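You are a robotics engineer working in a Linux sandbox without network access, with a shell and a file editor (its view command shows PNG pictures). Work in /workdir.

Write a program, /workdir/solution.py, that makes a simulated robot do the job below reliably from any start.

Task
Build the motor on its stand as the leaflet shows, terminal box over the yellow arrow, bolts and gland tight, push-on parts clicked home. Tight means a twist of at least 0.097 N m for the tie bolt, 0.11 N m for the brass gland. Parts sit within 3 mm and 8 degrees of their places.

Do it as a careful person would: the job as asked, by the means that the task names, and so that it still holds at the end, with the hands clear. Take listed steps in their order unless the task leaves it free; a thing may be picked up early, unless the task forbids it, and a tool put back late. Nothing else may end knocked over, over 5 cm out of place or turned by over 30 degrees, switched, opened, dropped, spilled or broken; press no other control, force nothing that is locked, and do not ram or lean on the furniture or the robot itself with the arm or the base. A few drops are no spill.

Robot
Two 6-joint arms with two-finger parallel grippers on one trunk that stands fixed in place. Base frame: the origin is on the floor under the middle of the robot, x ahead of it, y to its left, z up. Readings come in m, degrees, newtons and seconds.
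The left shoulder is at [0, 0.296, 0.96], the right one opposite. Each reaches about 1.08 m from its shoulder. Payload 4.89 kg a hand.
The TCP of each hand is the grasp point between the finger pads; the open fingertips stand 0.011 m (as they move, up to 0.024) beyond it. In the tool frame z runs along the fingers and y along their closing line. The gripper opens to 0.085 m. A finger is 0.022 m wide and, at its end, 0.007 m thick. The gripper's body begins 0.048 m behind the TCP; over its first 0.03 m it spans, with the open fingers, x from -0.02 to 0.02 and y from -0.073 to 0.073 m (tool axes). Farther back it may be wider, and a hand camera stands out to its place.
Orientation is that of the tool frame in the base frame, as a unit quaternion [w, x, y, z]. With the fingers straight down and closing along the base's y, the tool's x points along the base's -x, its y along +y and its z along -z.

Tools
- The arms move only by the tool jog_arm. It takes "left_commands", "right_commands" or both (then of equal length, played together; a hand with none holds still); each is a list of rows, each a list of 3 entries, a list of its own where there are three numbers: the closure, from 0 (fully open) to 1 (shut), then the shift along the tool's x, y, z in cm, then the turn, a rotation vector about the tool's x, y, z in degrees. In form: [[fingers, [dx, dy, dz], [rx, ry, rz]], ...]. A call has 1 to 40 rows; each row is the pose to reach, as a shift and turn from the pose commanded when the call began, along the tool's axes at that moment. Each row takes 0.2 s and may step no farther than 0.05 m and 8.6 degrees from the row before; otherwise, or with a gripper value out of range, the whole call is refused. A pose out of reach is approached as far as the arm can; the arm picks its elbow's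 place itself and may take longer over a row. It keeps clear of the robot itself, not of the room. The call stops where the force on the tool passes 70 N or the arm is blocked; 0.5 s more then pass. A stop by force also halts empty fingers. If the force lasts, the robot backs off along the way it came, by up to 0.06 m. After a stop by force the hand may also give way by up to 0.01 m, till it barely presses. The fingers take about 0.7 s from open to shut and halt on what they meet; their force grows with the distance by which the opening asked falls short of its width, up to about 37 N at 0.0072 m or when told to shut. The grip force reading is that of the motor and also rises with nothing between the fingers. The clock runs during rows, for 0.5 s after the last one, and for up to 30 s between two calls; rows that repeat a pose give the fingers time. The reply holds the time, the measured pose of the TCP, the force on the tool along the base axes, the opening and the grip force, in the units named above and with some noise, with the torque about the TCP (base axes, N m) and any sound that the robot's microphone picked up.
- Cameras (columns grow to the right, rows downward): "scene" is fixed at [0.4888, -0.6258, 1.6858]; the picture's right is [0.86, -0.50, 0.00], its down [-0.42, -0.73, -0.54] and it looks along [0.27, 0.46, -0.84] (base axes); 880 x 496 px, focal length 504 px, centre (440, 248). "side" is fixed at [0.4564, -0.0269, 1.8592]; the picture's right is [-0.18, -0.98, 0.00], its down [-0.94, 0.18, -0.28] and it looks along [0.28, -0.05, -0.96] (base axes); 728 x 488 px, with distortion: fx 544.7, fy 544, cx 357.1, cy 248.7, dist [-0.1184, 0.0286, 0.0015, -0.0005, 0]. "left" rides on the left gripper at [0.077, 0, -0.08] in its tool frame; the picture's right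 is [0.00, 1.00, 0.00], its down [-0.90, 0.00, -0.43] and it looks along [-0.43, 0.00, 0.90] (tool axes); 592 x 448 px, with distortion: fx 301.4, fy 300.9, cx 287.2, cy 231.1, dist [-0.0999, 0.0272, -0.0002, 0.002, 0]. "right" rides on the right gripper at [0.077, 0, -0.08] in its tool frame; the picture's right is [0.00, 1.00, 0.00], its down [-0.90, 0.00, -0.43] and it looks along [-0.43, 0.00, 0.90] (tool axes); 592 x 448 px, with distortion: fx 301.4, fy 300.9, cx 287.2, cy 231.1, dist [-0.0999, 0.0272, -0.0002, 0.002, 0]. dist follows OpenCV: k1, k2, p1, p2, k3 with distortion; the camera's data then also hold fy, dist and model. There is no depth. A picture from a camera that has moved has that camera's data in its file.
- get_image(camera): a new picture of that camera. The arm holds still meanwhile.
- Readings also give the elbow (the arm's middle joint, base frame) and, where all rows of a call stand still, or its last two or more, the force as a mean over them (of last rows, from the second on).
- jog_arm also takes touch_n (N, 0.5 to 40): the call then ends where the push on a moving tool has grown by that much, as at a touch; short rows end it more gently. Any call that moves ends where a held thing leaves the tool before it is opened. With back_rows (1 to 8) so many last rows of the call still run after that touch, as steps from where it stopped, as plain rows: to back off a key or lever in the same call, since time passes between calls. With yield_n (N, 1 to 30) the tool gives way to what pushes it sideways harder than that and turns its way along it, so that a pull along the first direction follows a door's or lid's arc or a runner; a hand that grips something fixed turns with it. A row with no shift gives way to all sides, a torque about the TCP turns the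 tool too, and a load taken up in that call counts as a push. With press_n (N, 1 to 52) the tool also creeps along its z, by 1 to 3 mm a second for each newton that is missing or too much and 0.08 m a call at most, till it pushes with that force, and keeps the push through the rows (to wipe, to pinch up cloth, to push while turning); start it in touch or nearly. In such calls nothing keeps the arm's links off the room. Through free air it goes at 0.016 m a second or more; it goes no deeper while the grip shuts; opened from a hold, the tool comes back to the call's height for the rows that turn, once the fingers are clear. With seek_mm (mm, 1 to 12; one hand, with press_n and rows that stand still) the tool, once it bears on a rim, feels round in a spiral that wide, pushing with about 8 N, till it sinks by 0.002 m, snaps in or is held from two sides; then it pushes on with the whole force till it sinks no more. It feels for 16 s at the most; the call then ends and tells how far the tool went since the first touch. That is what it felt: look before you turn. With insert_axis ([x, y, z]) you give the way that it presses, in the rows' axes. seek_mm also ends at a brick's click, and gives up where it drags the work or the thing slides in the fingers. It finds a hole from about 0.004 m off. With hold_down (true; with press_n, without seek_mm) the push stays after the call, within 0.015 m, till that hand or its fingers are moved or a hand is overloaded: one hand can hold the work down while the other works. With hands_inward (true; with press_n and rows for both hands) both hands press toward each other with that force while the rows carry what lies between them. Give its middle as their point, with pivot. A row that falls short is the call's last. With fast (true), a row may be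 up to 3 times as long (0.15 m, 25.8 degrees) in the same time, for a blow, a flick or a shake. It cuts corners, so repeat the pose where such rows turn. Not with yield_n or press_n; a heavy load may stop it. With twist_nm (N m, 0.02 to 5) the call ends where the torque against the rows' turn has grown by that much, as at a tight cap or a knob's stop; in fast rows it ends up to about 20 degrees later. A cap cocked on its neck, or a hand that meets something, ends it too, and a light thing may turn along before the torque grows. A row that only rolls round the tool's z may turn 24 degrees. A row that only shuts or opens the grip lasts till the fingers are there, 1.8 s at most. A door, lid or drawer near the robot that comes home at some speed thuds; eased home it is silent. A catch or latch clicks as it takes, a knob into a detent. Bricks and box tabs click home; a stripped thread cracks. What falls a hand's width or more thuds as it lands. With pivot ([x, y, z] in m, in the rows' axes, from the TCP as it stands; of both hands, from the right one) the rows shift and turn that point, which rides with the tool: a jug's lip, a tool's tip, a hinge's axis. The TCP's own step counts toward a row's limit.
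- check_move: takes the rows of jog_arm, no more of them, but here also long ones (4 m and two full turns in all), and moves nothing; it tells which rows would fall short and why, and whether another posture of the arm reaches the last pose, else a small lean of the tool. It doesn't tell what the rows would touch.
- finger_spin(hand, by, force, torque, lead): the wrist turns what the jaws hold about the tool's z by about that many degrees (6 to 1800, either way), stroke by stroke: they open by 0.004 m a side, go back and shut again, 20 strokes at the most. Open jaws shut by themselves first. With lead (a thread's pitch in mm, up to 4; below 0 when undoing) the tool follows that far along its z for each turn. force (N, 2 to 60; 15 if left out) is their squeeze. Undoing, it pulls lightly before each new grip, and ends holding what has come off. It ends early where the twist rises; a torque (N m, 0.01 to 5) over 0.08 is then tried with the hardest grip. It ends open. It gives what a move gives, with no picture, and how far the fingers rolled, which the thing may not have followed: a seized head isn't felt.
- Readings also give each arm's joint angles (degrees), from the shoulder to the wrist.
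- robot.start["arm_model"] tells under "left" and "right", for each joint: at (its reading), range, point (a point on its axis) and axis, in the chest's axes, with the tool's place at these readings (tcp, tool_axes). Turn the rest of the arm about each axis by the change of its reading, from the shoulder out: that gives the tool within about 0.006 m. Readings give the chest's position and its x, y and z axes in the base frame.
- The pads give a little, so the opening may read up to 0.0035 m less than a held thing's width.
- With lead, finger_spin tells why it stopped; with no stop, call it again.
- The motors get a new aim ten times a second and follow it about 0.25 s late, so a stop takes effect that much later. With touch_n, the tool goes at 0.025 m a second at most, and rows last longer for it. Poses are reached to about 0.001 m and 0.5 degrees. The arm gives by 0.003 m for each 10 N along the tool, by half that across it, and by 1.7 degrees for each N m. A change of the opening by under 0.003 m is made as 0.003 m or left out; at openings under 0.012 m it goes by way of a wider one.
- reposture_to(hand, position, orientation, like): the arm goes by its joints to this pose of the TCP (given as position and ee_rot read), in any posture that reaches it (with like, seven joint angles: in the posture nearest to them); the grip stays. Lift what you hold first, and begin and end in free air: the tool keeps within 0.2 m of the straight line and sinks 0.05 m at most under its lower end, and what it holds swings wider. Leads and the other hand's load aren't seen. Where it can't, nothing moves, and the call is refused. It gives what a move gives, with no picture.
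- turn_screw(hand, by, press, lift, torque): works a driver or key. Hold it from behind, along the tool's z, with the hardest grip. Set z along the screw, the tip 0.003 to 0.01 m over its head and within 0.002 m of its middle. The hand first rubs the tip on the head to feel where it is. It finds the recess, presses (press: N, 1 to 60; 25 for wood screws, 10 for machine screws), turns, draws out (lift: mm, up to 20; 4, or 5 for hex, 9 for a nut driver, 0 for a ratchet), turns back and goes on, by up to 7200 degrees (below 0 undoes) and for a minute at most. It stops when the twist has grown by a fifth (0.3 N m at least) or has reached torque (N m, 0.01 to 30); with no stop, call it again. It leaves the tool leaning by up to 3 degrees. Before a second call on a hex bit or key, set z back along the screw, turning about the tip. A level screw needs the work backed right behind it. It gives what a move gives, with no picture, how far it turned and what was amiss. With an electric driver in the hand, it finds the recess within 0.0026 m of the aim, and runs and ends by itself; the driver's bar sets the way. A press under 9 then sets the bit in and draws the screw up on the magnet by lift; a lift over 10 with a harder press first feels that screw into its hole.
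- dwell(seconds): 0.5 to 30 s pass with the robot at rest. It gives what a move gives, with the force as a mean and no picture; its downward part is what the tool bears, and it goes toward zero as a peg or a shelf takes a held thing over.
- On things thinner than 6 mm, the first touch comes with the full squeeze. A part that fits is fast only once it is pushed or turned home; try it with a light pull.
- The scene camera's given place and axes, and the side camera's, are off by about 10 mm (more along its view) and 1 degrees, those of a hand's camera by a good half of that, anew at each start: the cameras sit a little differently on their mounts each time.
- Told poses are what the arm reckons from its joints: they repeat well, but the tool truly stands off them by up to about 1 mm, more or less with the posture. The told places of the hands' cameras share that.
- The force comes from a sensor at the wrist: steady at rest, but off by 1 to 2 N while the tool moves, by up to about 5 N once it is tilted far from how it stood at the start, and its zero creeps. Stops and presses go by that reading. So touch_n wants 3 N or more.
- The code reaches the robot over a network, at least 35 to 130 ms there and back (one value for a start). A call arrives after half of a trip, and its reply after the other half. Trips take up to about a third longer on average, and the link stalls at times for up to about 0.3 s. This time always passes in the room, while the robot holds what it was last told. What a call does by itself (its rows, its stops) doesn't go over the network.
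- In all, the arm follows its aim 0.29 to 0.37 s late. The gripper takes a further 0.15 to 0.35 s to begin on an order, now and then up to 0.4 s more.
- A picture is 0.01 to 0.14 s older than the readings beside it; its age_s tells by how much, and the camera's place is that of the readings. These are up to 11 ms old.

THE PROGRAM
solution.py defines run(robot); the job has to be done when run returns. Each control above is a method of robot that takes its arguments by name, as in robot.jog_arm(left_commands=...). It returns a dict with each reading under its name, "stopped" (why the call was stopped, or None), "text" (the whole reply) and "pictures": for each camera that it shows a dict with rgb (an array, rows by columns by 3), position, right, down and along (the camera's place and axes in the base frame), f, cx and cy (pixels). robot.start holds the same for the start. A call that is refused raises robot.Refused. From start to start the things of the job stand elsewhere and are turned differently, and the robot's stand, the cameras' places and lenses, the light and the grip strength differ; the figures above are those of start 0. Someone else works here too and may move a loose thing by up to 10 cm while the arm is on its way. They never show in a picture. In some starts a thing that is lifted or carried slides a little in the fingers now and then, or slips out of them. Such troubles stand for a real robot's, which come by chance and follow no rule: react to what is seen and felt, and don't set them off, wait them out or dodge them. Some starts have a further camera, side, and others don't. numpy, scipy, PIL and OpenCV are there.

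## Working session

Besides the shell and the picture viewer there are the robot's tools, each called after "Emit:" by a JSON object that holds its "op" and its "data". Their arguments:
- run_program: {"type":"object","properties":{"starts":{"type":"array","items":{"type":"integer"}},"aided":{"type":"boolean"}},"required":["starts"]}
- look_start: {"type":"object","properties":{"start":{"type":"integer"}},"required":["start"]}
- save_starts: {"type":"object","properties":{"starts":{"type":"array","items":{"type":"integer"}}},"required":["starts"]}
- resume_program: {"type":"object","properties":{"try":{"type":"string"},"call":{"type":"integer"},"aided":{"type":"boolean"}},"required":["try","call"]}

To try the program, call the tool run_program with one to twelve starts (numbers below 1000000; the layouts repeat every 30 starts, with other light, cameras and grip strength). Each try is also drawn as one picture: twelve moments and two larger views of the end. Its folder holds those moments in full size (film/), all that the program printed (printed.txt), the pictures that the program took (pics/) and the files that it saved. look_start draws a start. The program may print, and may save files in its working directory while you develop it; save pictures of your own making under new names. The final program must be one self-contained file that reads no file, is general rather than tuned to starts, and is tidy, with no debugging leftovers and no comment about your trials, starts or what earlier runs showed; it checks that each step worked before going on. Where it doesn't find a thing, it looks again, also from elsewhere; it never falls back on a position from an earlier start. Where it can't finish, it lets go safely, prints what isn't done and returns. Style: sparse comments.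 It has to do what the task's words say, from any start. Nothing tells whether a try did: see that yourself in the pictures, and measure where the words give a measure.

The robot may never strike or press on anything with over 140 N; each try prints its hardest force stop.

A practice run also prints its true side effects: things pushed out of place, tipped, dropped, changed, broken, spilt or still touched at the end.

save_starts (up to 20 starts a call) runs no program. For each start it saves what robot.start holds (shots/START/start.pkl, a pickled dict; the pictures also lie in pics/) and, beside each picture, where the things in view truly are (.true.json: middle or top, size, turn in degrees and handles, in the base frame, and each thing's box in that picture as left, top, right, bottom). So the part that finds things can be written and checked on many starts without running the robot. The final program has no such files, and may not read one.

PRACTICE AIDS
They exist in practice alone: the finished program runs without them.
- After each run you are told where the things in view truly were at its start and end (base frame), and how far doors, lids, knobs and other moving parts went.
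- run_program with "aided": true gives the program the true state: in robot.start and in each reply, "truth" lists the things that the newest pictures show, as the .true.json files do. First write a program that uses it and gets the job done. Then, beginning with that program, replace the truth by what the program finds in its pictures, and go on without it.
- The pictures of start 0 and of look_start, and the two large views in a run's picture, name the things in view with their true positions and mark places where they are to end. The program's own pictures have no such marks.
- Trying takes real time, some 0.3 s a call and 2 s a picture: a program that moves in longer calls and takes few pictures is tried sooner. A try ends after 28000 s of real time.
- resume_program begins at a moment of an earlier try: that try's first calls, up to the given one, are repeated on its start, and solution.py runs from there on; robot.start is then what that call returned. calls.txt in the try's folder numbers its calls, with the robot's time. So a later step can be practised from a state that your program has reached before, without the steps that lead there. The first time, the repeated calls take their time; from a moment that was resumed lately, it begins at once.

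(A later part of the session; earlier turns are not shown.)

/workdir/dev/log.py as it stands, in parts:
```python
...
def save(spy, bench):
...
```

```bash
cd /workdir; md5sum solution.py tmp/final_v4.py runs/050_start1201/solution.py; python - <<'EOF'
from PIL import Image, ImageDraw
runs=['048_start1189','048_start1191','048_start1194','048_start1198','050_start1201','050_start1208','050_start1210','050_start1215','050_start1220','050_start1226']
import glob
W=Image.new('RGB',(5*400,2*440))
for i,r in enumerate(runs):
    im=Image.open(sorted(glob.glob(f'runs/{r}/film/*.png'))[-1]).convert('RGB'); w,h=im.size
    im=im.crop((int(w*.3),int(h*.08),int(w*.3)+int(h*.82),int(h*.98))).resize((400,440),Image.LANCZOS); ImageDraw.Draw(im).text((5,5),r,fill='red'); W.paste(im,(i%5*400,i//5*440))
W.save('tmp/a.png')
EOF
```

```text
cf49d13a512264c393964f7143d9a769  solution.py
cf49d13a512264c393964f7143d9a769  tmp/final_v4.py
cf49d13a512264c393964f7143d9a769  runs/050_start1201/solution.py
```

View /workdir/tmp/a.png

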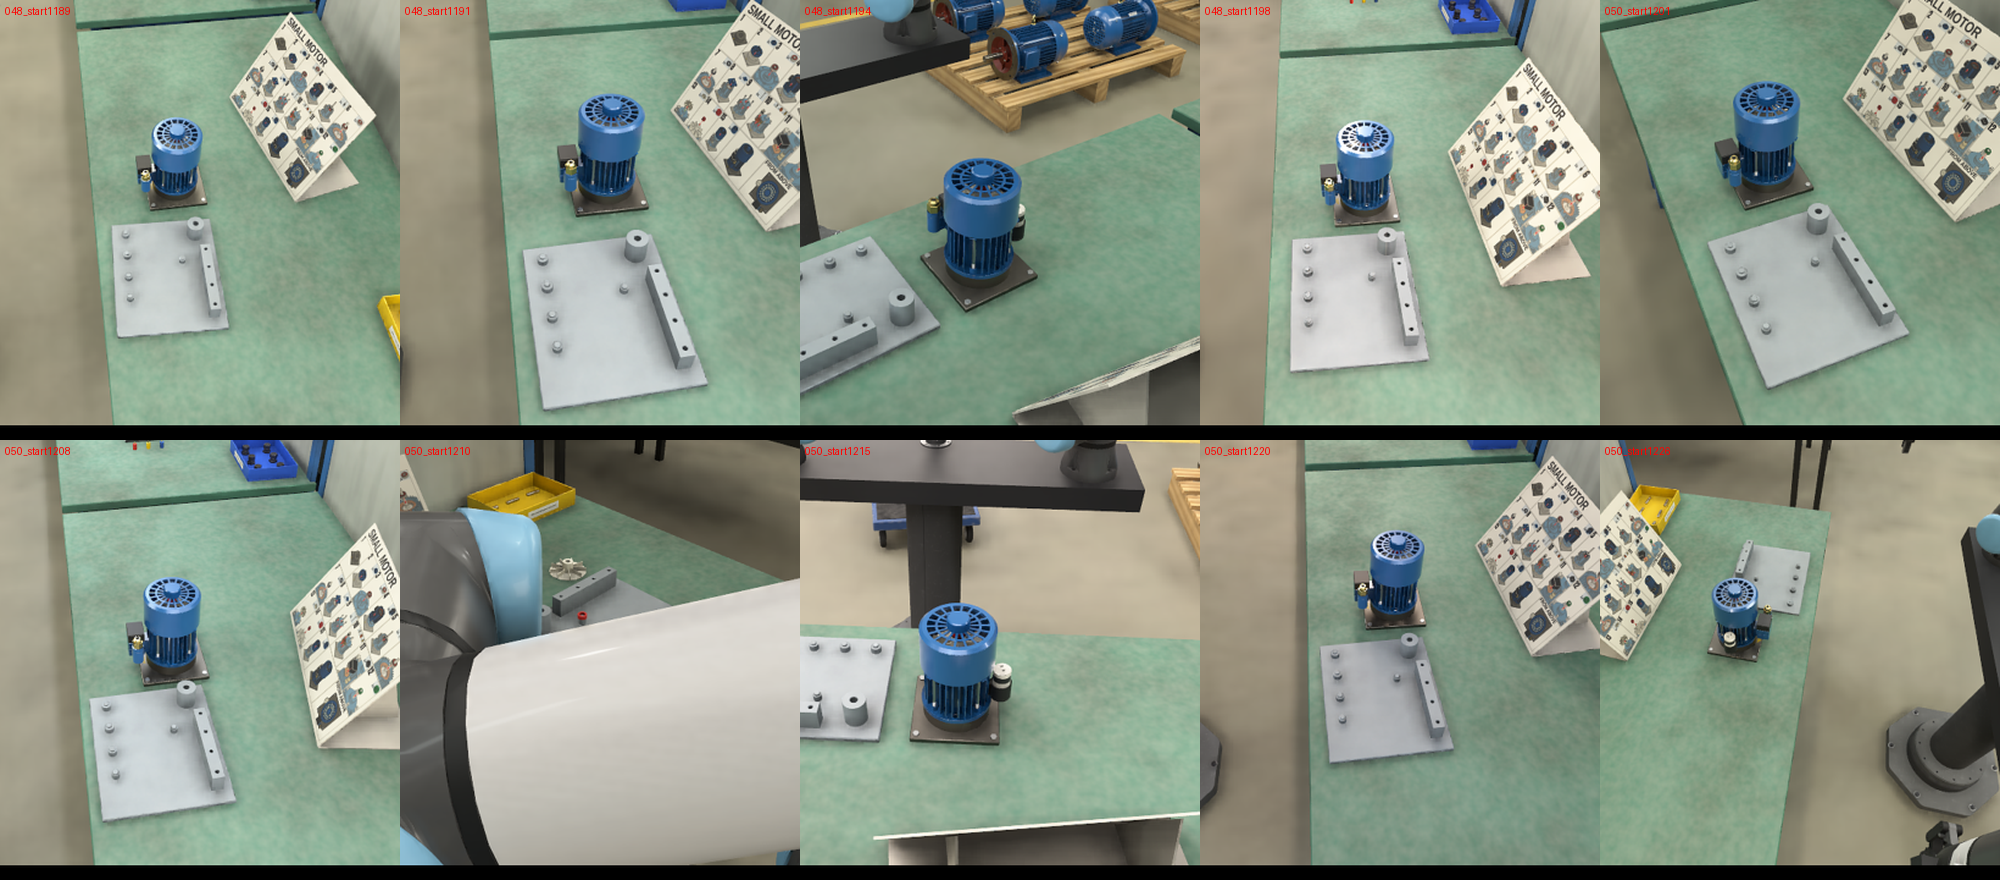

